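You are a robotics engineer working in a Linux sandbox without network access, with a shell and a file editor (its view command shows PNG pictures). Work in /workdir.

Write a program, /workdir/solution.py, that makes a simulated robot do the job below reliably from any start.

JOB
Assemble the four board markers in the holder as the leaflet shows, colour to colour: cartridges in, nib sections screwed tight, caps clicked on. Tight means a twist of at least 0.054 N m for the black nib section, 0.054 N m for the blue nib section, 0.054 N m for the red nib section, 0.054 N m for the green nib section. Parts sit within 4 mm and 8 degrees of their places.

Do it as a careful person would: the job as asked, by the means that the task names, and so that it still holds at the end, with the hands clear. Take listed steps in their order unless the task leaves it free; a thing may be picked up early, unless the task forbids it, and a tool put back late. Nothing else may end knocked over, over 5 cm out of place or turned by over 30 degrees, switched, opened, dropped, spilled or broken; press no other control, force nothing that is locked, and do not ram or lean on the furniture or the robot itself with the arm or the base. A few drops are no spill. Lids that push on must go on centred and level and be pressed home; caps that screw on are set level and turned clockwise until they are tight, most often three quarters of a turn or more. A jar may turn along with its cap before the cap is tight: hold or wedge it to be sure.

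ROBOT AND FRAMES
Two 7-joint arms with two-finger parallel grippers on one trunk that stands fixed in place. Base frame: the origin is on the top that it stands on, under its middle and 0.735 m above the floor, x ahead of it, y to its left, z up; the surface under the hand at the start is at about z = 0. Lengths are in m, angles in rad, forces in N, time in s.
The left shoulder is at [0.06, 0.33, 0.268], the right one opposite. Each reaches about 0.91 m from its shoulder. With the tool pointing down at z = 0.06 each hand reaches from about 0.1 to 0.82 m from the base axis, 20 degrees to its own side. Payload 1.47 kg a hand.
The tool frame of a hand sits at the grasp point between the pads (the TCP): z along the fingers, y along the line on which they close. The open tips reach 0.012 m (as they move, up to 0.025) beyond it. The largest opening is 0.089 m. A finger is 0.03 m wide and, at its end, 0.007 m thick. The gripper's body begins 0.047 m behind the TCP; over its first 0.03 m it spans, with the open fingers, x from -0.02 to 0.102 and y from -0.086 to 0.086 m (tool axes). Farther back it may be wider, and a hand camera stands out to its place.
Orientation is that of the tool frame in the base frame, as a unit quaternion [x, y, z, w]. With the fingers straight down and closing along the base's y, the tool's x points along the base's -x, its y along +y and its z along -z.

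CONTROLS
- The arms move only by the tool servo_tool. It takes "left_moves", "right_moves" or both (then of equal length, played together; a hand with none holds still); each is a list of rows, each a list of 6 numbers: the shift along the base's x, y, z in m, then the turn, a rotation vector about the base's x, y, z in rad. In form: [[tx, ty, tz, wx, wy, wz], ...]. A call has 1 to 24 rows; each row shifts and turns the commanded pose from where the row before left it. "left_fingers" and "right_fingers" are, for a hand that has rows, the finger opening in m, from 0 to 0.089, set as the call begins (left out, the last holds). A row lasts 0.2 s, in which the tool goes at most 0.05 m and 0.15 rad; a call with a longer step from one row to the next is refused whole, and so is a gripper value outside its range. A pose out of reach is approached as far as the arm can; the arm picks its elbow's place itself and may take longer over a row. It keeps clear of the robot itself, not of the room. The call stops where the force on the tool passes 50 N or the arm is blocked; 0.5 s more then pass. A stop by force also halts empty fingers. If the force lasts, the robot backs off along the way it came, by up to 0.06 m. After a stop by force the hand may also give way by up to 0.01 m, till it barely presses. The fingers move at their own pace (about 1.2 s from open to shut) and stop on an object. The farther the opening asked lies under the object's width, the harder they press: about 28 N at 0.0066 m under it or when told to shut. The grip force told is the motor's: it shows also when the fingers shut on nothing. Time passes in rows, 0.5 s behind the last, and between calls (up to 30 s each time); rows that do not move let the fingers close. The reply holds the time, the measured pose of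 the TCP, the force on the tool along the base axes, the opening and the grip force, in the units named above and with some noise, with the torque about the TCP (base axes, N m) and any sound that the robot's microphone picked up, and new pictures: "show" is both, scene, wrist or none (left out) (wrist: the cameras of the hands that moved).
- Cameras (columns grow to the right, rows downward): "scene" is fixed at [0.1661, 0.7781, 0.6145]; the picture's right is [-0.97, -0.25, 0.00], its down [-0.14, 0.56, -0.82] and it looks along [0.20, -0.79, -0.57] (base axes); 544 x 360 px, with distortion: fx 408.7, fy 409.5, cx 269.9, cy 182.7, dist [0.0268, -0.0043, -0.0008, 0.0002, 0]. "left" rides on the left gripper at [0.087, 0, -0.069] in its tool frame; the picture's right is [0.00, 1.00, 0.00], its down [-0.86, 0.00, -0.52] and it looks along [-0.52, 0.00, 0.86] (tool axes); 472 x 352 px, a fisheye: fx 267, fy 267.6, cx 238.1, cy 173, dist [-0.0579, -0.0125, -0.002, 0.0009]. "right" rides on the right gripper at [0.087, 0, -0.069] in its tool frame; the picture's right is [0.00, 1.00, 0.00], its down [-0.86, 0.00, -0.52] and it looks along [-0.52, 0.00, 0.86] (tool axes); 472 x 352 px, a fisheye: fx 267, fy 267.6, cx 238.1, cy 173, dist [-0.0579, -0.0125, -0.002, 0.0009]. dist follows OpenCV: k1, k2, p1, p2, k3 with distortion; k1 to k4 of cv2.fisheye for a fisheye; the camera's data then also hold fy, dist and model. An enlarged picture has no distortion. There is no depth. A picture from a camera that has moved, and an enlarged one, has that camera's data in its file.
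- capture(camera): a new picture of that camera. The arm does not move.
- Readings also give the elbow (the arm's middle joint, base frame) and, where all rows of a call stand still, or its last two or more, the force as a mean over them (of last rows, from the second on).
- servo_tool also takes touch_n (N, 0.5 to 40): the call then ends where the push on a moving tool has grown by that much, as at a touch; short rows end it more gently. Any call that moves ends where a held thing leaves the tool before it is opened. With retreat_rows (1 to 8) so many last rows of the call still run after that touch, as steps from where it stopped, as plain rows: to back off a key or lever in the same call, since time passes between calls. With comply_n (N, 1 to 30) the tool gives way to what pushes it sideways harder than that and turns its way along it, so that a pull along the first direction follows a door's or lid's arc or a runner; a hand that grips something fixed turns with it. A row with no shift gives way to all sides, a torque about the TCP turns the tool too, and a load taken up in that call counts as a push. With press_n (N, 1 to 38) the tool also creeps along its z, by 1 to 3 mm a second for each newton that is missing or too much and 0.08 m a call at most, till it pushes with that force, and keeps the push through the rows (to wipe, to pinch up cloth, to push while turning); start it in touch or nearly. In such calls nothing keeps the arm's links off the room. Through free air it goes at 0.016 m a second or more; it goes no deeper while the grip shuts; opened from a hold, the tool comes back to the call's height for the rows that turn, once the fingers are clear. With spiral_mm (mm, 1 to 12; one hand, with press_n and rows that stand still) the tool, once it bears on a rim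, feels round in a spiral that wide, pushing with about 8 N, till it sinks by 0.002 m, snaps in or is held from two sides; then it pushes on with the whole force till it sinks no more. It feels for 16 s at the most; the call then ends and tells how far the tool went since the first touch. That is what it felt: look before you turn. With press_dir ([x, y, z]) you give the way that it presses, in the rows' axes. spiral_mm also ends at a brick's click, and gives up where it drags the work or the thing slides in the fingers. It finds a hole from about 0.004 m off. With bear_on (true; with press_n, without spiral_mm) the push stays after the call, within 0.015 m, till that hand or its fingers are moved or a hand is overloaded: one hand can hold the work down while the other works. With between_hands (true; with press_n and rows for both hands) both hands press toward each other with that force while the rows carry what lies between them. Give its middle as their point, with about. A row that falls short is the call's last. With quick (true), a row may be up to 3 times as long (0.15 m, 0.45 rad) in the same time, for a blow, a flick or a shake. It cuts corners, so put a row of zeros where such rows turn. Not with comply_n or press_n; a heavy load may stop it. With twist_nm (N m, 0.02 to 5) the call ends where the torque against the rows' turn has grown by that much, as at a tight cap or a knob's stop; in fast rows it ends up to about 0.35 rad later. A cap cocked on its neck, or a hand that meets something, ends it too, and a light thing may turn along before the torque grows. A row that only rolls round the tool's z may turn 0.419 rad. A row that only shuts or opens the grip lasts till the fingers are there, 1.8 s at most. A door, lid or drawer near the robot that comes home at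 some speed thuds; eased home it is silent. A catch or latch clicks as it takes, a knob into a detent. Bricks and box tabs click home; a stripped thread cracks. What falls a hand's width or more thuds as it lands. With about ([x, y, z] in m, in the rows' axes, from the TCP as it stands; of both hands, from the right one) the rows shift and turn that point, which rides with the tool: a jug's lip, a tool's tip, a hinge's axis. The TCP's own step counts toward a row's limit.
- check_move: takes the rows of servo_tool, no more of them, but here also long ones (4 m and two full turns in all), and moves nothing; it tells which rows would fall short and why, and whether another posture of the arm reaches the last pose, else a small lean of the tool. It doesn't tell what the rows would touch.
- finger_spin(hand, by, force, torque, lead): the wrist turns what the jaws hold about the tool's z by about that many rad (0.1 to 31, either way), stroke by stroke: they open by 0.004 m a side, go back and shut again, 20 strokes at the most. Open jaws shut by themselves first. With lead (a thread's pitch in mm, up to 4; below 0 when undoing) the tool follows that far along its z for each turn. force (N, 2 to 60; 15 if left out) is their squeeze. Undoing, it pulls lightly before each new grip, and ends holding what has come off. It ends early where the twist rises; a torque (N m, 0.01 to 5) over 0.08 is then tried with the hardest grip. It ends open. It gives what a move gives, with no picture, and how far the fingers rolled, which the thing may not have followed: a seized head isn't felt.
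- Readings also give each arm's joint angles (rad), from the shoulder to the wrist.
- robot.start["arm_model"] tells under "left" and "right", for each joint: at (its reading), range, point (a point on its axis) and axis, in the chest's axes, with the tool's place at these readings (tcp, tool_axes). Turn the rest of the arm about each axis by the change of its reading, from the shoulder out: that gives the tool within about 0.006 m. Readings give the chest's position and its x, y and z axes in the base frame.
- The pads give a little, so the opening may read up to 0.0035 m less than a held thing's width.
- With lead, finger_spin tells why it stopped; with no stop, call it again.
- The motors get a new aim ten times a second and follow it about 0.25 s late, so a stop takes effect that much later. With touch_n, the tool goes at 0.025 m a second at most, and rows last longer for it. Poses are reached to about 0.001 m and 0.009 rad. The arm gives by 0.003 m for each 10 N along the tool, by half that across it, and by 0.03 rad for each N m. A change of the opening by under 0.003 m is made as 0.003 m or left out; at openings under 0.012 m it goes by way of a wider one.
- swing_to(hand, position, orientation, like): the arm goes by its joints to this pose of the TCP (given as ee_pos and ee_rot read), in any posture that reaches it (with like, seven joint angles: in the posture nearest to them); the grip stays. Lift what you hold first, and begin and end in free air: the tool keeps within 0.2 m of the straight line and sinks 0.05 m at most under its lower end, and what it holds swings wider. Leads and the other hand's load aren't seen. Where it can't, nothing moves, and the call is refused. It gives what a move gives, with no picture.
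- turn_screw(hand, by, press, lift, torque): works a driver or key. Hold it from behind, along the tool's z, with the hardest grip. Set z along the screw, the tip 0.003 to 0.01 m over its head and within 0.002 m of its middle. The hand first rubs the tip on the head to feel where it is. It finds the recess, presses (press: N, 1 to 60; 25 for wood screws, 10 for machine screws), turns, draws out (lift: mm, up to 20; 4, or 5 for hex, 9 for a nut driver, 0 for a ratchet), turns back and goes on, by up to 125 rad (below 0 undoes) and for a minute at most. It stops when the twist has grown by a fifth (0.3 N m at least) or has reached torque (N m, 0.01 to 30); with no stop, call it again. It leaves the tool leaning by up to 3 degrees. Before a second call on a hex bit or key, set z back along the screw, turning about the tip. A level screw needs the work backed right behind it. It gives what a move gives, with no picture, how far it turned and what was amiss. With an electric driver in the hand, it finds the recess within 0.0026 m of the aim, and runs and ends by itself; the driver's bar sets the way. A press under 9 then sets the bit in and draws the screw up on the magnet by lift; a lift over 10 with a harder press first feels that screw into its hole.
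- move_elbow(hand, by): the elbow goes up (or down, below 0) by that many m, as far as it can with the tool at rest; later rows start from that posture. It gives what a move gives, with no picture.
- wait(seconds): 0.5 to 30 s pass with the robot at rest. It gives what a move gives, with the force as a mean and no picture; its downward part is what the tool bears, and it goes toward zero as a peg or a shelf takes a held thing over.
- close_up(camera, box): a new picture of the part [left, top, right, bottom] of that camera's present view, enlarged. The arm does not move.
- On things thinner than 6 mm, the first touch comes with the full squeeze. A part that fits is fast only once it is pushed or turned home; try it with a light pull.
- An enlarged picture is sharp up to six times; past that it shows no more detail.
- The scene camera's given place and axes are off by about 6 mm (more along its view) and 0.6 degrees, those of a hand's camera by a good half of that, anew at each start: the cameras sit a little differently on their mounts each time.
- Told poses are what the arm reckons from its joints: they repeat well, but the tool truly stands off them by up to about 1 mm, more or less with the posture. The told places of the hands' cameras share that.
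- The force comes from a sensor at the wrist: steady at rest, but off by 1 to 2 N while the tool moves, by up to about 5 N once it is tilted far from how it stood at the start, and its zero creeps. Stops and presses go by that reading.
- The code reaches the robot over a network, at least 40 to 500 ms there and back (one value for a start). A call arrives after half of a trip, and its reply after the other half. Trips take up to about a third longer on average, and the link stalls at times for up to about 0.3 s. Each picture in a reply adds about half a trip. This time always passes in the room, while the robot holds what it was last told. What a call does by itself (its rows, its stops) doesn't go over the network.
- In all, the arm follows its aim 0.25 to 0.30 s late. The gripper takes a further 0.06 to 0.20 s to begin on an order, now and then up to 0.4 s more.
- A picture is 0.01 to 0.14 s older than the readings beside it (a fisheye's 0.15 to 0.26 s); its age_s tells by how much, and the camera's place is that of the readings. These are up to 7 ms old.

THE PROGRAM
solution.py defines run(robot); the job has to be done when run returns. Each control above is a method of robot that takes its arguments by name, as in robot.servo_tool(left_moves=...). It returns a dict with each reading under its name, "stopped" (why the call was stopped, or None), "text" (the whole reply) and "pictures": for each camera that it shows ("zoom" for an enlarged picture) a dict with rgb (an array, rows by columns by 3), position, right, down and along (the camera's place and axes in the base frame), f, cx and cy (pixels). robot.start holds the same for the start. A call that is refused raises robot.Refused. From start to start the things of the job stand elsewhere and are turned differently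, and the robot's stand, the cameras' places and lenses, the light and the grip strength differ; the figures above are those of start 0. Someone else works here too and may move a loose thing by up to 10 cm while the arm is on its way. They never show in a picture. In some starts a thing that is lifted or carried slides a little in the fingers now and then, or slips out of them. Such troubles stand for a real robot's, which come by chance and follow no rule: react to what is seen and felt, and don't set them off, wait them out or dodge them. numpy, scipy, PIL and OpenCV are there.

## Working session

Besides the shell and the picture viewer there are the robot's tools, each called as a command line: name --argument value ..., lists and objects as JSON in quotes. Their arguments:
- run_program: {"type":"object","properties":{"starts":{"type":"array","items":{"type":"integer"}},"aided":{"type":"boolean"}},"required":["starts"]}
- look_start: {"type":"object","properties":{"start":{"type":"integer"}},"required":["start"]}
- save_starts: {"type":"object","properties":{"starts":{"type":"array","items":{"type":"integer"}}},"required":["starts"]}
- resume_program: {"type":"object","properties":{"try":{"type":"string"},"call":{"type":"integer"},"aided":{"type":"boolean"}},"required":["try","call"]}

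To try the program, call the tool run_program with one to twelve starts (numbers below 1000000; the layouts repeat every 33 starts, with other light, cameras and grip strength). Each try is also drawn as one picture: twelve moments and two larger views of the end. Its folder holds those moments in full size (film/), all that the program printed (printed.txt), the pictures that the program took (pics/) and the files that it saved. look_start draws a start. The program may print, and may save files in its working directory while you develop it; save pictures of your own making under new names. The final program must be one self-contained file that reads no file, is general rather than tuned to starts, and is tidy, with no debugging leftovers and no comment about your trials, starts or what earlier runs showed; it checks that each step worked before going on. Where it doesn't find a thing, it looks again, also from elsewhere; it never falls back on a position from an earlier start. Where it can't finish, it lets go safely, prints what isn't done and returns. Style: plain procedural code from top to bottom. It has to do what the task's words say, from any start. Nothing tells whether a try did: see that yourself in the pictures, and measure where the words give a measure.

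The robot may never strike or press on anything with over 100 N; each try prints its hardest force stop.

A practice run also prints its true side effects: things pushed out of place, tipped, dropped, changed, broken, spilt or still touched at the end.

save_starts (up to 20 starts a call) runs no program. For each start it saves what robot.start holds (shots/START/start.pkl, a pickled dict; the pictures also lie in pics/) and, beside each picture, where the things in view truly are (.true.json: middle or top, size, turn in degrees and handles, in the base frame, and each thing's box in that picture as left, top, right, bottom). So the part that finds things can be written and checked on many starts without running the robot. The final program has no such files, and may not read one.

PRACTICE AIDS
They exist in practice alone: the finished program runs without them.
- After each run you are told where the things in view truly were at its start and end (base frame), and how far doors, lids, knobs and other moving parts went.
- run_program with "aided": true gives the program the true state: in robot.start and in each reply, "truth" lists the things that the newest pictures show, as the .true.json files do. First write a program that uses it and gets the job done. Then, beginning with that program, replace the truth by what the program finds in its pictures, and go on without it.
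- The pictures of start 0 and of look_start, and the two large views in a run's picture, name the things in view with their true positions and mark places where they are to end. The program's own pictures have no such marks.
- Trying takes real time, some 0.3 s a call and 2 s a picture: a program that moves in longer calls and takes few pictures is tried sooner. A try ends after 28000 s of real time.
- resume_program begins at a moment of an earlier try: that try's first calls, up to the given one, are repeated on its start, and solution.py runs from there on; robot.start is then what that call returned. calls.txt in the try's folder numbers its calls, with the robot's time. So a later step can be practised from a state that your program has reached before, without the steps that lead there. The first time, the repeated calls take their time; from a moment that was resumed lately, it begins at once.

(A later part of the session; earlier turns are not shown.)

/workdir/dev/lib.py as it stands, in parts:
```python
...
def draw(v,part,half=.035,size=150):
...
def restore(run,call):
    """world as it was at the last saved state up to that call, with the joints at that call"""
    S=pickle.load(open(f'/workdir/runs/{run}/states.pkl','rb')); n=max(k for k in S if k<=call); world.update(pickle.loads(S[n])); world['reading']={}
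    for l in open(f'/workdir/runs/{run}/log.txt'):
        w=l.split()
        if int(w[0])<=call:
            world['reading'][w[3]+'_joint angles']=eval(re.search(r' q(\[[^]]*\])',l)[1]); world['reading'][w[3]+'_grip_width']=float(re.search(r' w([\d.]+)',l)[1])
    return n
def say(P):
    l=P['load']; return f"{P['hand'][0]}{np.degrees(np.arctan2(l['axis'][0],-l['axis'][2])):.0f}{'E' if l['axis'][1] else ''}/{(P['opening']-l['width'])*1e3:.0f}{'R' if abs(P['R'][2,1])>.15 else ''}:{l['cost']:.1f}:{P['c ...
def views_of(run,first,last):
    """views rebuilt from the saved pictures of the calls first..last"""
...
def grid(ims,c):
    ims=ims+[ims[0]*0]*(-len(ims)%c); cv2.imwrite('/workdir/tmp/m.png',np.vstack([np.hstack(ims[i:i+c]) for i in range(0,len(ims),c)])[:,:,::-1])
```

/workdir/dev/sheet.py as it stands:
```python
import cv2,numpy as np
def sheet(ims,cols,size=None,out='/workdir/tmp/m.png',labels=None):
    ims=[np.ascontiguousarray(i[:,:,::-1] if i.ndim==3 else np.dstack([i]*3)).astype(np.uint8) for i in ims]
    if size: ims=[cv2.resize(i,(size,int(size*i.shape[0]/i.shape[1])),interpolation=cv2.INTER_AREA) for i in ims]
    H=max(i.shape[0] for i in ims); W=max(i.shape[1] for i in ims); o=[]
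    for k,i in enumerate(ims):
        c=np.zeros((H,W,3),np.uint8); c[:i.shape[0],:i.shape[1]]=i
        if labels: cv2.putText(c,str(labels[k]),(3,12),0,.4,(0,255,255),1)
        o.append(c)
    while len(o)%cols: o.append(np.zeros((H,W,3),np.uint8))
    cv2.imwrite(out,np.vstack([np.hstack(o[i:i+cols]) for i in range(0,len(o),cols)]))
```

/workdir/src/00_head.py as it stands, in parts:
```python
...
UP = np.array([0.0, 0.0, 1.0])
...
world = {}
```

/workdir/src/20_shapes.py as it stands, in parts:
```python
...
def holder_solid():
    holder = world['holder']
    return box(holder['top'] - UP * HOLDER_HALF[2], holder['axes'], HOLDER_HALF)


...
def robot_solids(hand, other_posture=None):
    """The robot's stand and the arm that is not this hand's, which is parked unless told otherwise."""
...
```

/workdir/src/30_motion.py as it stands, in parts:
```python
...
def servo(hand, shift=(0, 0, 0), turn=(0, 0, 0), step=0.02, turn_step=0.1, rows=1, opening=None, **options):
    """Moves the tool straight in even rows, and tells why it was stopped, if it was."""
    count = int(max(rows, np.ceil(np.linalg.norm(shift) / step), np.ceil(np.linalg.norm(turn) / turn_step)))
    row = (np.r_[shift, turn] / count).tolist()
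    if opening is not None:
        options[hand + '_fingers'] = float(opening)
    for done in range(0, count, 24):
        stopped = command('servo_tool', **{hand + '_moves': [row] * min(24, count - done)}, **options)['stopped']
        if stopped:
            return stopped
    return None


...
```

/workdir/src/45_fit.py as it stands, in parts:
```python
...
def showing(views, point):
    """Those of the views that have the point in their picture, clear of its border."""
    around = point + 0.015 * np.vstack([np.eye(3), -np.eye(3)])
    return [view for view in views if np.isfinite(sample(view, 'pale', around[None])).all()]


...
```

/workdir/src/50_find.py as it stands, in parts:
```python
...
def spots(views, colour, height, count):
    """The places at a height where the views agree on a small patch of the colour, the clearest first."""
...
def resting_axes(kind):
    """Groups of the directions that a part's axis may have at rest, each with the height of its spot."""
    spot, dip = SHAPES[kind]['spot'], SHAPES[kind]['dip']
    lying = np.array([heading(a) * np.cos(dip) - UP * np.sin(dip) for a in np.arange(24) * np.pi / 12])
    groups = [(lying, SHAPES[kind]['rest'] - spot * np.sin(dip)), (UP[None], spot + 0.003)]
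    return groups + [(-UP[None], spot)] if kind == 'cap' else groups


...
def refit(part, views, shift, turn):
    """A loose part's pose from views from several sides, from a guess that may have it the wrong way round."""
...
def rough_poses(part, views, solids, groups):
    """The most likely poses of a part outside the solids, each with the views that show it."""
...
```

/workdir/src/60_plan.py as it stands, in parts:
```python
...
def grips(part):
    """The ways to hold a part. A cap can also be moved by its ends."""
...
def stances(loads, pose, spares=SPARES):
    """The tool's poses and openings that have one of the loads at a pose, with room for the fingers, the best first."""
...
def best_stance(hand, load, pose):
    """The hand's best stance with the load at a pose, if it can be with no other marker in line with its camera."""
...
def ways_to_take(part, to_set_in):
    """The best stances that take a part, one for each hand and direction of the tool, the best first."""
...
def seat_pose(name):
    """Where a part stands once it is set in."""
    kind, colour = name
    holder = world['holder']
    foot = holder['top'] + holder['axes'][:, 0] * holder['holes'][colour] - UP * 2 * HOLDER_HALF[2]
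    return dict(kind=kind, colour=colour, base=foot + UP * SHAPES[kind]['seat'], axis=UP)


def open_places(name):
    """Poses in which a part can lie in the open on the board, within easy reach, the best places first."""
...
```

```bash
cd /workdir; awk '$1>=1236 && $1<=1282' runs/040_start25/log.txt | sed 's/ q\[[^]]*\]//; s/np.float64//g' | cut -c1-200; echo; awk '$1>=1060 && $1<=1088' runs/040_start11/log.txt | sed 's/ q\[[^]]*\]//; s/np.float64//g; s/servo_tool//' | cut -c1-190
```

```text
1236 2379.4 wait right {'seconds': 0.6} -> (297.0 -330.1 444.9) F[0.0, -0.8, 0.6] T0.0 w0.04  
1238 2381.8 servo_tool left 1x(0.4 -0.5 -3.7)[-0.  0. -0.] {} -> (399.0 212.5 175.2) F[-1.2, 0.2, 1.0] T-0.17 w0.0213  
1239 2386.8 servo_tool left 22x(0.0 0.0 -42.8)[0. 0. 0.] {'touch_n': 2} -> (399.0 212.8 141.4) F[-1.1, 0.0, 2.3] T-0.13 w0.0213 stopped in row 20 (left hand): the force on the tool changed by as much 
1240 2388.3 servo_tool left 1x(0.0 0.0 0.0)[0. 0. 0.] {'left_fingers': 0.0376} -> (399.0 212.8 141.3) F[-1.2, -0.1, 1.3] T-0.13 w0.0375  ['heard: snap']
1241 2390.7 servo_tool left 7x(0.6 -0.6 127.1)[0. 0. 0.] {} -> (399.1 212.0 268.9) F[-1.2, 0.1, 0.9] T-0.16 w0.0375  
1242 2392.5 servo_tool left 1x(0.0 0.0 0.0)[0. 0. 0.] {'left_fingers': 0.028} -> (399.2 211.8 268.6) F[-1.1, 0.1, 0.9] T-0.15 w0.0275  
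1243 2394.3 swing_to left {} -> (381.1 237.4 249.9) F[-0.7, -0.1, 1.1] T-0.1 w0.0275  
1244 2395.5 swing_to left {} -> (387.6 211.3 271.1) F[-1.0, 0.0, 1.1] T-0.11 w0.0275  
1245 2397.5 swing_to left {} -> (413.2 227.3 224.0) F[-0.6, -0.5, 0.8] T-0.02 w0.0275  
1246 2398.9 servo_tool left 2x(-0.4 0.5 -7.2)[0. 0. 0.] {'touch_n': 5} -> (412.7 227.7 216.4) F[-0.7, -0.3, 0.7] T-0.02 w0.0275  
1247 2400.6 servo_tool left 4x(0.1 0.1 0.4)[ 0.    0.   -1.35] {} -> (412.6 227.7 216.3) F[-0.7, -0.2, 0.7] T-0.02 w0.0275  
1248 2401.8 servo_tool left 1x(0.2 0.1 0.5)[-0.  0.  0.] {} -> (412.4 228.0 217.4) F[-0.8, -0.2, 0.6] T-0.02 w0.0275  
1249 2403.0 servo_tool left 1x(0.4 -0.2 -0.6)[-0.  0.  0.] {} -> (412.5 227.9 217.5) F[-0.8, -0.1, 0.6] T-0.02 w0.0275  
1250 2404.3 servo_tool left 1x(0.3 -0.1 -0.7)[ 0.   -0.01  0.  ] {} -> (413.5 227.4 215.9) F[-0.5, -0.3, 0.8] T-0.02 w0.0275  
1251 2405.8 wait right {'seconds': 0.6} -> (297.0 -330.1 444.8) F[0.1, -0.6, 0.5] T0.0 w0.04  
1253 2408.7 servo_tool left 6x(-0.7 0.5 0.7)[0.  0.  2.2] {} -> (412.8 227.8 217.3) F[-0.3, -0.4, 0.9] T-0.02 w0.0275  
1254 2409.9 servo_tool left 1x(-0.0 -0.0 -0.5)[-0.   -0.01 -0.01] {} -> (413.1 228.1 215.7) F[-0.1, 0.1, 1.0] T-0.02 w0.0275  
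1255 2411.2 servo_tool left 1x(-0.3 -0.3 1.1)[-0.  0.  0.] {} -> (413.0 228.1 217.6) F[-0.7, -0.2, 0.8] T-0.02 w0.0275  
1256 2412.4 servo_tool left 1x(-0.2 -0.3 -0.8)[-0.  0.  0.] {} -> (412.4 227.3 216.3) F[-0.5, -0.4, 0.8] T-0.02 w0.0275  
1257 2413.9 wait right {'seconds': 0.6} -> (297.0 -330.1 444.9) F[-0.2, -0.5, 0.6] T0.0 w0.04  
1259 2416.5 servo_tool left 1x(0.0 0.0 0.0)[0. 0. 0.] {'left_fingers': 0.0} -> (412.5 227.7 216.3) F[-0.6, -0.4, 0.8] T-0.02 w0.0  
1260 2417.9 servo_tool left 2x(1.9 -0.2 -27.4)[ 0.01 -0.01 -0.  ] {} -> (413.7 227.8 188.2) F[-1.0, 0.0, 0.6] T-0.02 w0.0  
1261 2419.1 servo_tool left 1x(0.7 -0.3 0.7)[-0.    0.01  0.  ] {} -> (414.8 227.0 189.7) F[-0.7, -0.3, 0.6] T-0.02 w0.0  
1262 2420.2 servo_tool left 1x(-0.4 0.5 -0.8)[-0. -0. -0.] {} -> (414.5 227.4 188.4) F[-0.5, -0.4, 0.6] T-0.01 w0.0  
1263 2422.6 servo_tool left 6x(-0.1 0.1 -11.5)[0. 0. 0.] {'touch_n': 2} -> (414.9 227.5 180.5) F[-0.8, 0.0, 1.4] T-0.01 w0.0 stopped in row 6 (left hand): the force on the tool changed by as much as w
1264 2424.4 servo_tool left 4x(-0.5 0.0 0.0)[0. 0. 0.] {'press_n': 9.700000000000001} -> (415.7 227.0 180.1) F[-1.2, -0.5, 10.3] T-0.03 w0.0  
1265 2426.1 servo_tool left 4x(-1.3 0.5 0.0)[0. 0. 0.] {'press_n': 18.0} -> (417.2 226.8 180.0) F[-2.0, -0.8, 18.6] T-0.02 w0.0  
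1266 2427.9 servo_tool left 4x(-2.8 0.7 0.0)[0. 0. 0.] {'press_n': 18} -> (414.3 227.8 179.8) F[-1.2, -0.6, 18.0] T-0.02 w0.0  
1267 2429.7 servo_tool left 4x(0.1 -0.3 0.0)[0. 0. 0.] {'press_n': 9.5} -> (412.4 228.2 179.9) F[-0.7, -0.4, 8.6] T-0.02 w0.0  
1268 2431.5 servo_tool left 4x(2.0 -0.7 0.0)[0. 0. 0.] {'press_n': 1.0} -> (411.3 227.8 180.8) F[-0.7, -0.5, 1.4] T-0.01 w0.0  
1269 2433.3 servo_tool left 4x(3.1 -0.3 0.0)[0. 0. 0.] {'press_n': 1} -> (414.8 227.2 180.6) F[-0.9, -0.6, 1.3] T-0.02 w0.0  
1270 2434.5 servo_tool left 1x(0.0 0.0 20.0)[0. 0. 0.] {} -> (415.4 227.4 200.6) F[-0.9, -0.4, 0.6] T-0.03 w0.0  
1271 2436.3 servo_tool left 1x(0.0 0.0 0.0)[0. 0. 0.] {'left_fingers': 0.028} -> (415.4 227.3 200.4) F[-0.9, -0.4, 0.5] T-0.02 w0.028  
1272 2438.0 servo_tool left 4x(-2.6 0.5 16.4)[0. 0. 0.] {'touch_n': 5} -> (412.5 227.7 217.3) F[-0.9, -0.2, 0.7] T-0.03 w0.028  
1273 2440.2 servo_tool left 6x(0.3 0.1 -0.5)[ 0.   0.  -2.2] {} -> (412.4 227.7 216.3) F[-0.6, -0.5, 0.8] T-0.02 w0.028  
1274 2441.4 servo_tool left 1x(0.4 0.1 0.5)[0.01 0.   0.01] {} -> (412.5 227.7 217.4) F[-0.9, -0.4, 0.7] T-0.02 w0.028  
1275 2442.9 wait right {'seconds': 0.6} -> (297.0 -330.1 444.9) F[-0.1, -0.7, 0.6] T0.0 w0.04  
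1277 2445.8 servo_tool left 6x(0.3 0.1 -0.5)[0.   0.   2.19] {} -> (412.7 228.4 216.2) F[-0.9, -0.4, 0.7] T-0.01 w0.028  
1278 2447.0 servo_tool left 1x(0.1 -0.6 0.6)[0.01 0.   0.  ] {} -> (412.3 227.2 217.4) F[-0.9, -0.4, 0.7] T-0.02 w0.028  
1279 2448.2 servo_tool left 1x(0.5 0.6 -0.6)[-0.  0. -0.] {} -> (413.3 227.9 217.0) F[-1.0, -0.7, 0.9] T-0.01 w0.028  
1280 2449.7 wait right {'seconds': 0.6} -> (297.0 -330.1 444.9) F[0.1, -0.6, 0.9] T0.0 w0.04  
1282 2451.7 servo_tool left 1x(0.0 -0.0 1.0)[0. 0. 0.] {} -> (413.7 228.0 217.6) F[-0.7, -0.4, 0.7] T-0.02 w0.028  

1060 1963.1  left 4x(1.4 -1.3 0.0)[0. 0. 0.] {'press_n': 1} -> (366.9 51.1 142.2) F[0.9, -0.1, 0.6] T0.01 w0.0161  
1061 1964.6  left 1x(0.0 0.0 0.0)[0. 0. 0.] {'left_fingers': 0.028} -> (366.9 51.1 142.0) F[1.0, -0.2, -0.5] T0.02 w0.0275  
1062 1969.5  left 20x(0.9 -0.9 2.9)[0.  0.  2.8] {} -> (367.2 51.2 143.2) F[0.7, 0.0, -0.6] T0.01 w0.0275  
1063 1970.7  left 1x(0.6 -1.0 1.7)[-0.    0.    0.01] {} -> (367.4 49.8 145.4) F[0.6, -0.4, -0.8] T0.01 w0.0275  
1064 1971.7  left 1x(0.4 0.4 -0.5)[ 0. -0. -0.] {} -> (368.0 50.8 144.2) F[0.5, 0.1, -0.6] T0.02 w0.0275  
1065 1972.8  left 1x(-0.2 -0.6 0.7)[-0.    0.    0.01] {} -> (368.1 49.4 145.6) F[0.3, -0.1, 0.1] T0.02 w0.0275  
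1066 1974.5  left 1x(0.0 0.0 0.0)[0. 0. 0.] {'left_fingers': 0.008} -> (368.1 49.6 145.5) F[0.5, -0.3, -0.3] T0.01 w0.0167  
1067 1976.2  left 4x(-0.3 0.6 0.0)[0. 0. 0.] {'press_n': 7.7749999999999995} -> (369.3 48.9 145.1) F[0.1, 0.3, 8.3] T0.01 w0.0167  
1068 1977.8  left 4x(-1.5 1.3 0.0)[0. 0. 0.] {'press_n': 15.849999999999998} -> (369.8 48.8 144.9) F[0.0, -0.6, 15.6] T0.02 w0.0167  
1069 1979.5  left 4x(-2.0 1.4 0.0)[0. 0. 0.] {'press_n': 23.924999999999997} -> (369.4 48.6 144.6) F[0.3, -1.4, 22.8] T0.02 w0.0167  
1070 1981.2  left 4x(-1.6 1.6 0.0)[0. 0. 0.] {'press_n': 32.0} -> (369.5 47.8 144.4) F[0.3, -1.5, 32.5] T0.01 w0.0167  
1071 1982.4  left 4x(-1.7 2.4 0.0)[0. 0. 0.] {'press_n': 32} -> (368.0 50.4 141.8) F[0.5, 0.9, 1.2] T0.02 w0.0167 stopped in row 2 (left hand): the force on the tool passed its limit at 50 N
1072 1984.3  left 22x(0.0 0.0 0.0)[ 0.   0.  -1.5] {'press_n': 32, 'twist_nm': 0.09} -> (373.1 46.7 142.4) F[-0.4, 2.1, 3.4] T0.02 w0.0167 stopped in row 4 (left hand): the torque grew by th
1073 1986.0  left 4x(-5.3 3.5 0.0)[0. 0. 0.] {'press_n': 1.0} -> (368.1 50.1 142.3) F[0.8, -0.4, -0.4] T0.01 w0.0165  ['stops so far: 1, the hardest at 50 N']
1074 1987.7  left 4x(-0.3 0.1 0.0)[0. 0. 0.] {'press_n': 1} -> (368.3 49.8 142.1) F[0.5, -0.3, 2.1] T0.01 w0.0165  ['stops so far: 1, the hardest at 50 N']
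1075 1989.2  left 1x(0.0 0.0 0.0)[0. 0. 0.] {'left_fingers': 0.028} -> (367.6 50.4 141.1) F[0.5, 0.1, -0.5] T0.01 w0.0279  ['stops so far: 1, the hardest at 50 N']
1076 1990.4  left 2x(0.2 -0.2 3.8)[0.   0.   0.18] {} -> (368.2 50.1 145.0) F[0.6, -0.4, -0.6] T0.01 w0.0279  ['stops so far: 1, the hardest at 50 N']
1077 1991.5  left 1x(-0.4 0.1 -0.1)[0.02 0.04 0.  ] {} -> (367.6 49.2 145.0) F[0.5, 0.1, -0.2] T0.02 w0.0279  ['stops so far: 1, the hardest at 50 N']
1078 1992.5  left 1x(0.2 1.0 -0.1)[-0. -0.  0.] {} -> (368.1 50.3 145.0) F[0.4, 0.4, -0.3] T0.01 w0.0279  ['stops so far: 1, the hardest at 50 N']
1079 1994.2  left 1x(0.0 0.0 0.0)[0. 0. 0.] {'left_fingers': 0.008} -> (367.8 50.5 145.0) F[0.1, 0.0, 0.1] T0.02 w0.0167  ['stops so far: 1, the hardest at 50 N']
1080 1995.9  left 4x(-0.0 -0.3 0.0)[0. 0. 0.] {'press_n': 8.075} -> (369.5 49.1 144.4) F[0.1, 0.2, 7.7] T0.01 w0.0167  ['stops so far: 1, the hardest at 50 N']
1081 1997.6  left 4x(-1.7 1.1 0.0)[0. 0. 0.] {'press_n': 16.05} -> (369.7 48.3 143.4) F[0.3, -0.1, 14.5] T0.02 w0.0167  ['stops so far: 1, the hardest at 50 N']
1082 1999.2  left 4x(-1.9 1.9 0.0)[0. 0. 0.] {'press_n': 24.025} -> (369.6 49.3 141.5) F[0.2, 0.8, 24.3] T0.01 w0.0167  ['stops so far: 1, the hardest at 50 N']
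1083 2000.9  left 4x(-1.8 0.9 0.0)[0. 0. 0.] {'press_n': 32.0} -> (369.4 49.3 141.4) F[0.2, 1.2, 31.9] T0.01 w0.0167  ['stops so far: 1, the hardest at 50 N']
1084 2002.6  left 4x(-1.6 0.9 0.0)[0. 0. 0.] {'press_n': 32} -> (368.5 49.5 141.1) F[0.9, 0.9, 31.9] T0.01 w0.0167  ['stops so far: 1, the hardest at 50 N']
1085 2003.8  left 22x(0.0 0.0 0.0)[ 0.   0.  -1.5] {'press_n': 32, 'twist_nm': 0.09} -> (368.2 49.7 142.0) F[0.3, 0.5, 1.1] T0.02 w0.0167 stopped in row 2 (left hand): the torque grew by the
1086 2005.4  left 4x(-0.4 0.5 0.0)[0. 0. 0.] {'press_n': 1.0} -> (367.9 49.9 142.1) F[1.0, 0.3, 0.1] T0.01 w0.0167  ['stops so far: 1, the hardest at 50 N']
1087 2007.1  left 4x(-0.1 0.3 0.0)[0. 0. 0.] {'press_n': 1} -> (367.8 50.1 141.8) F[1.0, 0.1, 1.8] T0.02 w0.0167  ['stops so far: 1, the hardest at 50 N']
1088 2008.3  left 1x(0.0 0.0 0.0)[0. 0. 0.] {'left_fingers': 0.028} -> (367.7 50.2 140.6) F[0.5, -0.1, -0.6] T0.01 w0.0279  ['stops so far: 1, the hardest at 50 N']
```

```bash
cd /workdir; export OMP_NUM_THREADS=1 OPENBLAS_NUM_THREADS=1; head -14 runs/040_start9/trace.txt | cut -c1-220; cat > tmp/p7.py <<'E'
exec(open('/workdir/dev/lib.py').read())
restore('040_start9',320); part=world['parts']['cartridge','black']; print(part, world['leaflet'][0], world['board'][0])
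S=stances(grips(part),part); print(len(S)); T=ways_to_take(part,True); print([say(t) for t in T[:10]])
for t in T[:5]: print(bool(best_stance(t['hand'],t['load'],seat_pose(('cartridge','black')))), len(stances([t['load']],seat_pose(('cartridge','black')))))
E
python3 tmp/p7.py
```

```text
13 calibrate right True (-3.1 3.9 4.1)
24 calibrate left True (3.0 -1.2 -5.8)
113  confirm black cartridge True 0.30->0.38 (285.3 48.3 17.0) err(-151.7 33.3 -43.0) tilt0
126  confirm red cap True 0.94->0.95 (230.8 246.5 19.3) err(-0.2 0.5 0.3) tilt90
138  confirm blue cap True 0.92->0.91 (281.4 257.3 19.2) err(0.4 0.3 0.2) tilt90
150  confirm green cap True 0.92->0.95 (172.8 -27.3 19.0) 
161  confirm red nib True 0.92->0.66 (398.0 116.7 17.1) err(167.0 -129.3 -1.9) tilt90
173  confirm green nib True 0.88->0.58 (377.8 264.9 17.1) 
184  confirm blue nib True 0.86->0.61 (122.2 -17.8 10.6) err(-158.8 -274.8 -8.4) tilt90
196  confirm black cap True 0.83->0.83 (298.6 -121.2 20.0) err(-0.4 -0.2 1.0) tilt90
208  confirm black nib True 0.65->0.65 (281.9 349.5 14.7) err(-17.1 470.5 -4.3) tilt90
208 stock True holder 0.9047453553526552 missing [] [0.67, 0.62, 0.56, 0.55, 0.55, 0.49, 0.49, 0.38, 0.95, 0.91, 0.95, 0.96, 0.93, 0.94, 0.83, 0.83]
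208 == barrel black
208  take left b-0 open+16 roll0.0 grip2.5 cost8.4
{'kind': 'cartridge', 'colour': 'black', 'base': array([ 0.2956,  0.0933, -0.0058]), 'axis': array([-0.1992, -0.8744,  0.4425]), 'match': np.float64(0.3789758093563127)} [0.4878 0.1145 0.    ] [0.3166 0.1151 0.    ]
0
[]
```

```bash
cd /workdir; cat > tmp/c1.py <<'E'
import glob,re
import numpy as np
for d in sorted(glob.glob('/workdir/runs/03[58]_start*')+glob.glob('/workdir/runs/04*_start*')):
    try: T=open(d+'/trace.txt').read().split('\n'); L={int(l.split()[0]):l for l in open(d+'/log.txt') if l.strip()}
    except Exception: continue
    cur=None; rows=[]
    for l in T:
        if '== ' in l: cur=dict(name=l.split('== ')[1],a=int(l.split()[0]),tops=[]); rows.append(cur)
        elif cur and ' top ' in l:
            m=re.search(r'top [\d.]+ \(([^)]*)\).*?err\(([^)]*)\)',l)
            if m: cur['tops'].append(float(m[1].split()[2])-float(m[2].split()[2]))
        if cur and l.split() and l.split()[0].isdigit(): cur['b']=int(l.split()[0])
    for r in rows:
        if not r['name'].startswith('cap'): continue
        ev=[]
        for n in range(r['a'],r['b']+1):
            l=L.get(n,'')
            if 'snap' in l: ev.append('snap@'+('open' if 'fingers' in l else 'touch' if 'touch_n' in l else 'spiral' if 'spiral' in l else 'press'+re.search(r"press_n': (?:np.float64\()?(\d+)",l)[1] if 'press_n' in l else l.split()[2])+f"(F{re.search(r' F.[^,]*,[^,]*, ([-0-9.]*)',l)[1]})")
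        early=any('press' not in e for e in ev) or not ev or (r['tops'] and r['tops'][-1]>-1.2)
        if early: print(d[-11:],r['name'],ev,np.round(r['tops'],1))
        else: globals().setdefault('norm',[]).append(ev[0].split('(')[0])
import collections; print(collections.Counter(norm))
E
python3 tmp/c1.py
```

```text
/035_start4 cap blue ['snap@touch(F2.1)'] [-0.4 -0.5]
/035_start9 cap red [] []
038_start24 cap green ['snap@open(F-0.3)'] []
040_start16 cap red [] []
040_start25 cap black ['snap@open(F1.3)'] [0.6 0.6]
Counter({'snap@press18': 39, 'snap@press9': 32, 'snap@press16': 28, 'snap@press8': 7, 'snap@press11': 4, 'snap@press7': 2, 'snap@press12': 1})
```

```bash
cd /workdir; export OMP_NUM_THREADS=1 OPENBLAS_NUM_THREADS=1; sed -n '/== barrel red/,/== cartridge black/p' runs/040_start27/trace.txt | cut -c1-170; awk '$1>=296 && $1<=350' runs/040_start27/log.txt | grep -v swing_to | sed 's/ q\[[^]]*\]//; s/np.float64//g; s/servo_tool//' | cut -c1-170 | head -34; cat > tmp/p8.py <<'E'
exec(open('/workdir/dev/lib.py').read())
restore('040_start16',1215); n=('cap','red'); world['parts'][n]=part=dict(kind='cap',colour='red',base=np.array([.2708,.2455,.046]),axis=-UP)
S=stances(grips(part),part); print(len(S)); T=ways_to_take(part,False); print([say(t) for t in T[:30]])
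for t in T[:3]: print([bool(best_stance(t['hand'],t['load'],g)) for g in open_places(n)[:16]])
E
python3 tmp/p8.py
```

```text
247 == barrel red
247  take left b-0 open+16 roll0.0 grip2.5 cost8.4
253   see 0.56 moved (-0.5 0.0 0.0) err(-0.1 0.0 -0.5) tilt0
268  in hand 0.70/0.55 nom (-1.3 0.4 0.8) turn 0.002 true-nom(tool)(0.2 -0.3 0.3) tilt0
268  target holder 0.67 (-0.4 0.5 0.0)
270  lower_in (0.4 -0.5 0.3)
274   LOOK_FOR_HOLDER (348.5 246.8 39.6)
284   find_holder 0.73
284   holder True (348.4 247.0 39.6)
294  stands 0.50 err(0.2 -0.5 -0.9) tilt0
294 == barrel green
294  take left b-0 open+16 roll-0.0 grip2.5 cost8.3
300   see 0.41 moved (-0.5 0.7 0.0) err(0.3 0.8 -13.9) tilt0
313  in hand 0.40/0.31 nom (0.6 -0.0 -2.2) turn 0.000 true-nom(tool)(1.7 0.1 -13.9) tilt1
313  target holder 0.81 (0.3 -0.1 0.0)
315  LOWER_IN FAILED (0.4 -0.0 -10.3)
316  LOOK_FOR_HOLDER (348.4 247.0 39.6)
326   find_holder 0.72
326  holder True (348.8 246.4 39.6)
332  in hand 0.38/0.28 nom (-2.0 -0.1 1.0) turn -0.004 true-nom(tool)(1.2 0.1 -14.0) tilt1
332  target holder 0.57 (-0.4 0.5 0.0)
335     ! servo  went [-0.0032, 0.001, -0.0003]
335  lower_in (-2.1 0.1 -13.3)
339   LOOK_FOR_HOLDER (348.8 246.4 39.6)
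349   find_holder 0.68
349   holder True (348.1 246.8 39.6)
359  stands 0.38 err(0.5 0.3 -0.9) tilt0
359 == cartridge black
297 492.9  left 24x(0.1 0.4 -119.9)[ 0.   -0.01  0.  ] {'touch_n': 5} -> (486.8 314.5 137.6) F[-0.1, 0.5, 0.3] T0.01 w0.0352  
298 494.4  left 3x(0.0 0.0 -15.0)[ 0. -0.  0.] {'touch_n': 5} -> (487.4 315.1 121.9) F[-0.1, 0.4, 0.3] T0.0 w0.0352  
299 495.6 wait right {'seconds': 0.6} -> (297.2 -330.2 445.5) F[0.1, 0.1, 0.1] T0.0 w0.0396  
301 497.0  left 1x(-0.4 0.6 -0.1)[-0.  0.  0.] {} -> (486.5 315.9 121.9) F[0.1, 0.5, 0.3] T0.0 w0.0352  
302 498.9  left 6x(0.5 -0.1 -25.0)[-0.  0.  0.] {'touch_n': 3} -> (487.2 315.3 96.8) F[0.0, 0.8, 0.1] T0.01 w0.0352  
303 499.9  left 1x(-0.2 0.5 0.1)[-0.  0.  0.] {} -> (487.3 315.3 97.0) F[0.1, 0.5, 0.3] T0.01 w0.0352  
304 502.4  left 9x(-0.2 0.6 -25.1)[-0.  0.  0.] {'touch_n': 3} -> (486.9 316.8 72.3) F[-0.1, 0.6, 0.5] T0.0 w0.0352  
305 503.9  left 1x(0.0 0.0 0.0)[0. 0. 0.] {'left_fingers': 0.0} -> (486.9 316.9 72.1) F[-0.1, 0.6, 0.1] T0.01 w0.0196  
306 505.4  left 4x(0.0 0.0 25.0)[0. 0. 0.] {} -> (486.9 317.0 97.4) F[0.1, 0.5, 0.1] T0.0 w0.0196  
307 508.0  left 9x(0.2 0.1 160.0)[0. 0. 0.] {} -> (486.4 316.9 256.7) F[-0.1, 0.5, -0.4] T0.0 w0.0196  
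309 510.9 wait right {'seconds': 0.6} -> (297.2 -330.2 445.5) F[0.2, -0.1, 0.1] T0.0 w0.0396  
311 516.6  left 23x(-0.1 0.1 -112.7)[ 0.    0.   -0.01] {'touch_n': 3} -> (367.2 175.1 144.9) F[0.2, 0.3, 0.2] T0.01 w0.0196  
312 517.9 wait right {'seconds': 0.6} -> (297.2 -330.2 445.5) F[0.1, 0.0, 0.0] T0.0 w0.0396  
314 519.3  left 1x(0.1 -0.2 -19.9)[-0.  0. -0.] {} -> (367.4 175.0 125.1) F[0.1, 0.2, 0.2] T0.0 w0.0196  
315 524.5  left 22x(0.0 0.0 -42.9)[0. 0. 0.] {'touch_n': 2} -> (367.7 174.7 80.9) F[0.0, 0.4, 0.1] T0.0 w0.0196  
316 527.0  left 9x(-0.2 0.1 176.5)[0. 0. 0.] {} -> (366.3 174.7 257.1) F[-0.3, 0.3, -0.1] T0.0 w0.0196  
318 530.1 wait right {'seconds': 0.6} -> (297.1 -330.1 445.5) F[0.3, 0.0, 0.2] T0.0 w0.0396  
322 535.5 wait right {'seconds': 0.6} -> (297.1 -330.1 445.5) F[0.0, -0.2, 0.0] T0.0 w0.0396  
325 539.1 wait right {'seconds': 0.6} -> (297.2 -330.1 445.5) F[0.2, 0.1, 0.3] T0.0 w0.0396  
328 543.2 wait right {'seconds': 0.6} -> (297.1 -330.2 445.5) F[0.0, 0.1, 0.2] T0.0 w0.0396  
330 548.9  left 23x(-0.2 -0.5 -112.8)[ 0. -0. -0.] {'touch_n': 3} -> (366.5 174.0 144.2) F[-0.1, 0.4, 0.2] T0.0 w0.0196  
331 550.2 wait right {'seconds': 0.6} -> (297.2 -330.2 445.5) F[0.0, 0.1, 0.2] T0.0 w0.0396  
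333 551.6  left 1x(-0.2 0.5 -19.8)[-0.    0.01  0.  ] {} -> (366.3 174.0 125.1) F[0.0, 0.5, 0.1] T0.0 w0.0196  
334 555.0  left 22x(0.0 0.0 -42.9)[0. 0. 0.] {'touch_n': 2} -> (366.7 174.1 102.3) F[-0.1, 0.5, 0.3] T0.0 w0.0196 stopped in row 13 (left hand): the force on the tool cha
335 575.1  left 4x(0.0 0.0 0.0)[0. 0. 0.] {'press_n': 4, 'spiral_mm': 4, 'press_dir': [0, 0, -1]} -> (363.4 175.2 77.8) F[-0.4, 2.6, 7.5] T0.0 w0.0196  ['the left tool we
336 576.9  left 1x(0.0 0.0 0.0)[0. 0. 0.] {'left_fingers': 0.0356} -> (363.3 175.3 77.8) F[0.2, 0.2, 0.3] T-0.01 w0.0355  
337 579.0  left 7x(0.4 0.7 122.2)[0. 0. 0.] {} -> (362.9 175.8 197.6) F[0.0, 0.4, 0.3] T-0.01 w0.0355  
338 580.3 wait right {'seconds': 0.6} -> (297.2 -330.2 445.5) F[0.1, -0.1, 0.5] T0.0 w0.0396  
341 583.8 wait right {'seconds': 0.6} -> (297.2 -330.1 445.5) F[0.1, -0.1, 0.5] T0.0 w0.0396  
344 587.4 wait right {'seconds': 0.6} -> (297.1 -330.3 445.5) F[0.2, 0.0, 0.5] T0.0 w0.0396  
348 592.9 wait right {'seconds': 0.6} -> (297.2 -330.2 445.5) F[0.3, -0.1, 0.6] T0.01 w0.0396  
14
['l-120/16:2.5:5.4', 'l-120/16:2.5:5.5', 'l-120/16:2.5:5.5', 'l-120/16:2.5:5.7', 'l-120/16:2.5:6.1', 'r-120/16:2.5:6.1', 'r-120/16:2.5:6.2', 'r-120/16:2.5:6.4', 'l-120/16:2.5:6.7', 'l-120/16:2.5:6.9', 'l-120/16:2.5:7.0', 'r-120/16:2.5:7.6', 'r-120/16:2.5:7.7', 'l-120/16:2.5:8.4', 'l-120/16:2.5:8.5', 'r-120/16:2.5:8.7', 'l-120/16:2.5:9.7', 'l-120/16:2.5:10.2', 'l-120/16:2.5:10.3']
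[False, False, False, False, False, False, False, False, False, False, False, False, False, False, False, False]
[False, False, False, False, False, False, False, False, False, False, False, False, False, False, False, False]
[False, False, False, False, False, False, False, False, False, False, False, False, False, False, False, False]
```

```bash
cd /workdir; export OMP_NUM_THREADS=1 OPENBLAS_NUM_THREADS=1; cat > tmp/v2.py <<'E'
exec(open('/workdir/dev/lib.py').read())
run='040_start9'; restore(run,208)
V=views_of(run,25,103); print(len(V))
true=dict(kind='cartridge',colour='black',base=np.array([.437,.015,.008]),axis=UP)
near=showing(V,true['base']+UP*.06); print(len(near))
f=refit(true,near,.003,.04); print(f)
print([np.round(p,3).tolist() for p in spots(V,'black',.062+.003+.005,60)][:24])
S=robot_solids('left')+[holder_solid()]
for g,n in rough_poses(dict(kind='cartridge',colour='black'),V,S,resting_axes('cartridge')):
    r=refit(g,n,.003,.04); print(g['base'],g['axis'],len(n),'->',r['base'],r['axis'],r['match'])
grid([draw(v,f,.07,300) for v in near[:10]],5)
E
python3 tmp/v2.py
```

```text
21
3
{'kind': 'cartridge', 'colour': 'black', 'base': array([0.4339, 0.0142, 0.0088]), 'axis': array([ 0.0295, -0.0017,  0.9996]), 'match': np.float64(0.47034436292609066)}
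[[-0.065, -0.003, 0.07], [-0.02, 0.03, 0.07], [0.409, 0.216, 0.07], [0.52, 0.036, 0.07], [0.028, 0.03, 0.07], [0.046, 0.024, 0.07], [0.052, -0.027, 0.07], [0.445, 0.48, 0.07], [0.445, 0.444, 0.07], [0.445, 0.663, 0.07], [-0.02, 0.006, 0.07], [0.544, 0.48, 0.07], [0.373, -0.207, 0.07], [0.421, 0.132, 0.07], [0.421, -0.072, 0.07], [0.523, 0.183, 0.07], [0.415, 0.276, 0.07], [0.424, 0.048, 0.07], [0.298, -0.117, 0.07], [0.277, -0.237, 0.07], [0.418, 0.012, 0.07], [0.175, 0.603, 0.07], [0.421, 0.063, 0.07], [0.445, 0.576, 0.07]]
[ 0.424  -0.029   0.0108] [-0. -1.  0.] 4 -> [ 0.4241 -0.0277  0.0109] [-0.0068 -0.9997  0.0223] 0.28379155264055494
[ 0.3569 -0.13    0.0108] [-0.9659  0.2588  0.    ] 6 -> [ 0.359  -0.1311  0.0103] [-0.9656  0.2599  0.0053] 0.26664608299977494
[ 0.2451 -0.1     0.0108] [ 0.9659 -0.2588  0.    ] 6 -> [ 0.359  -0.1314  0.0109] [-0.9644  0.2644  0.0018] 0.2665307982958884
[ 0.237  -0.252   0.0108] [1. 0. 0.] 2 -> [ 0.2352 -0.2585  0.0093] [0.9907 0.1229 0.0585] 0.31106720193784837
```

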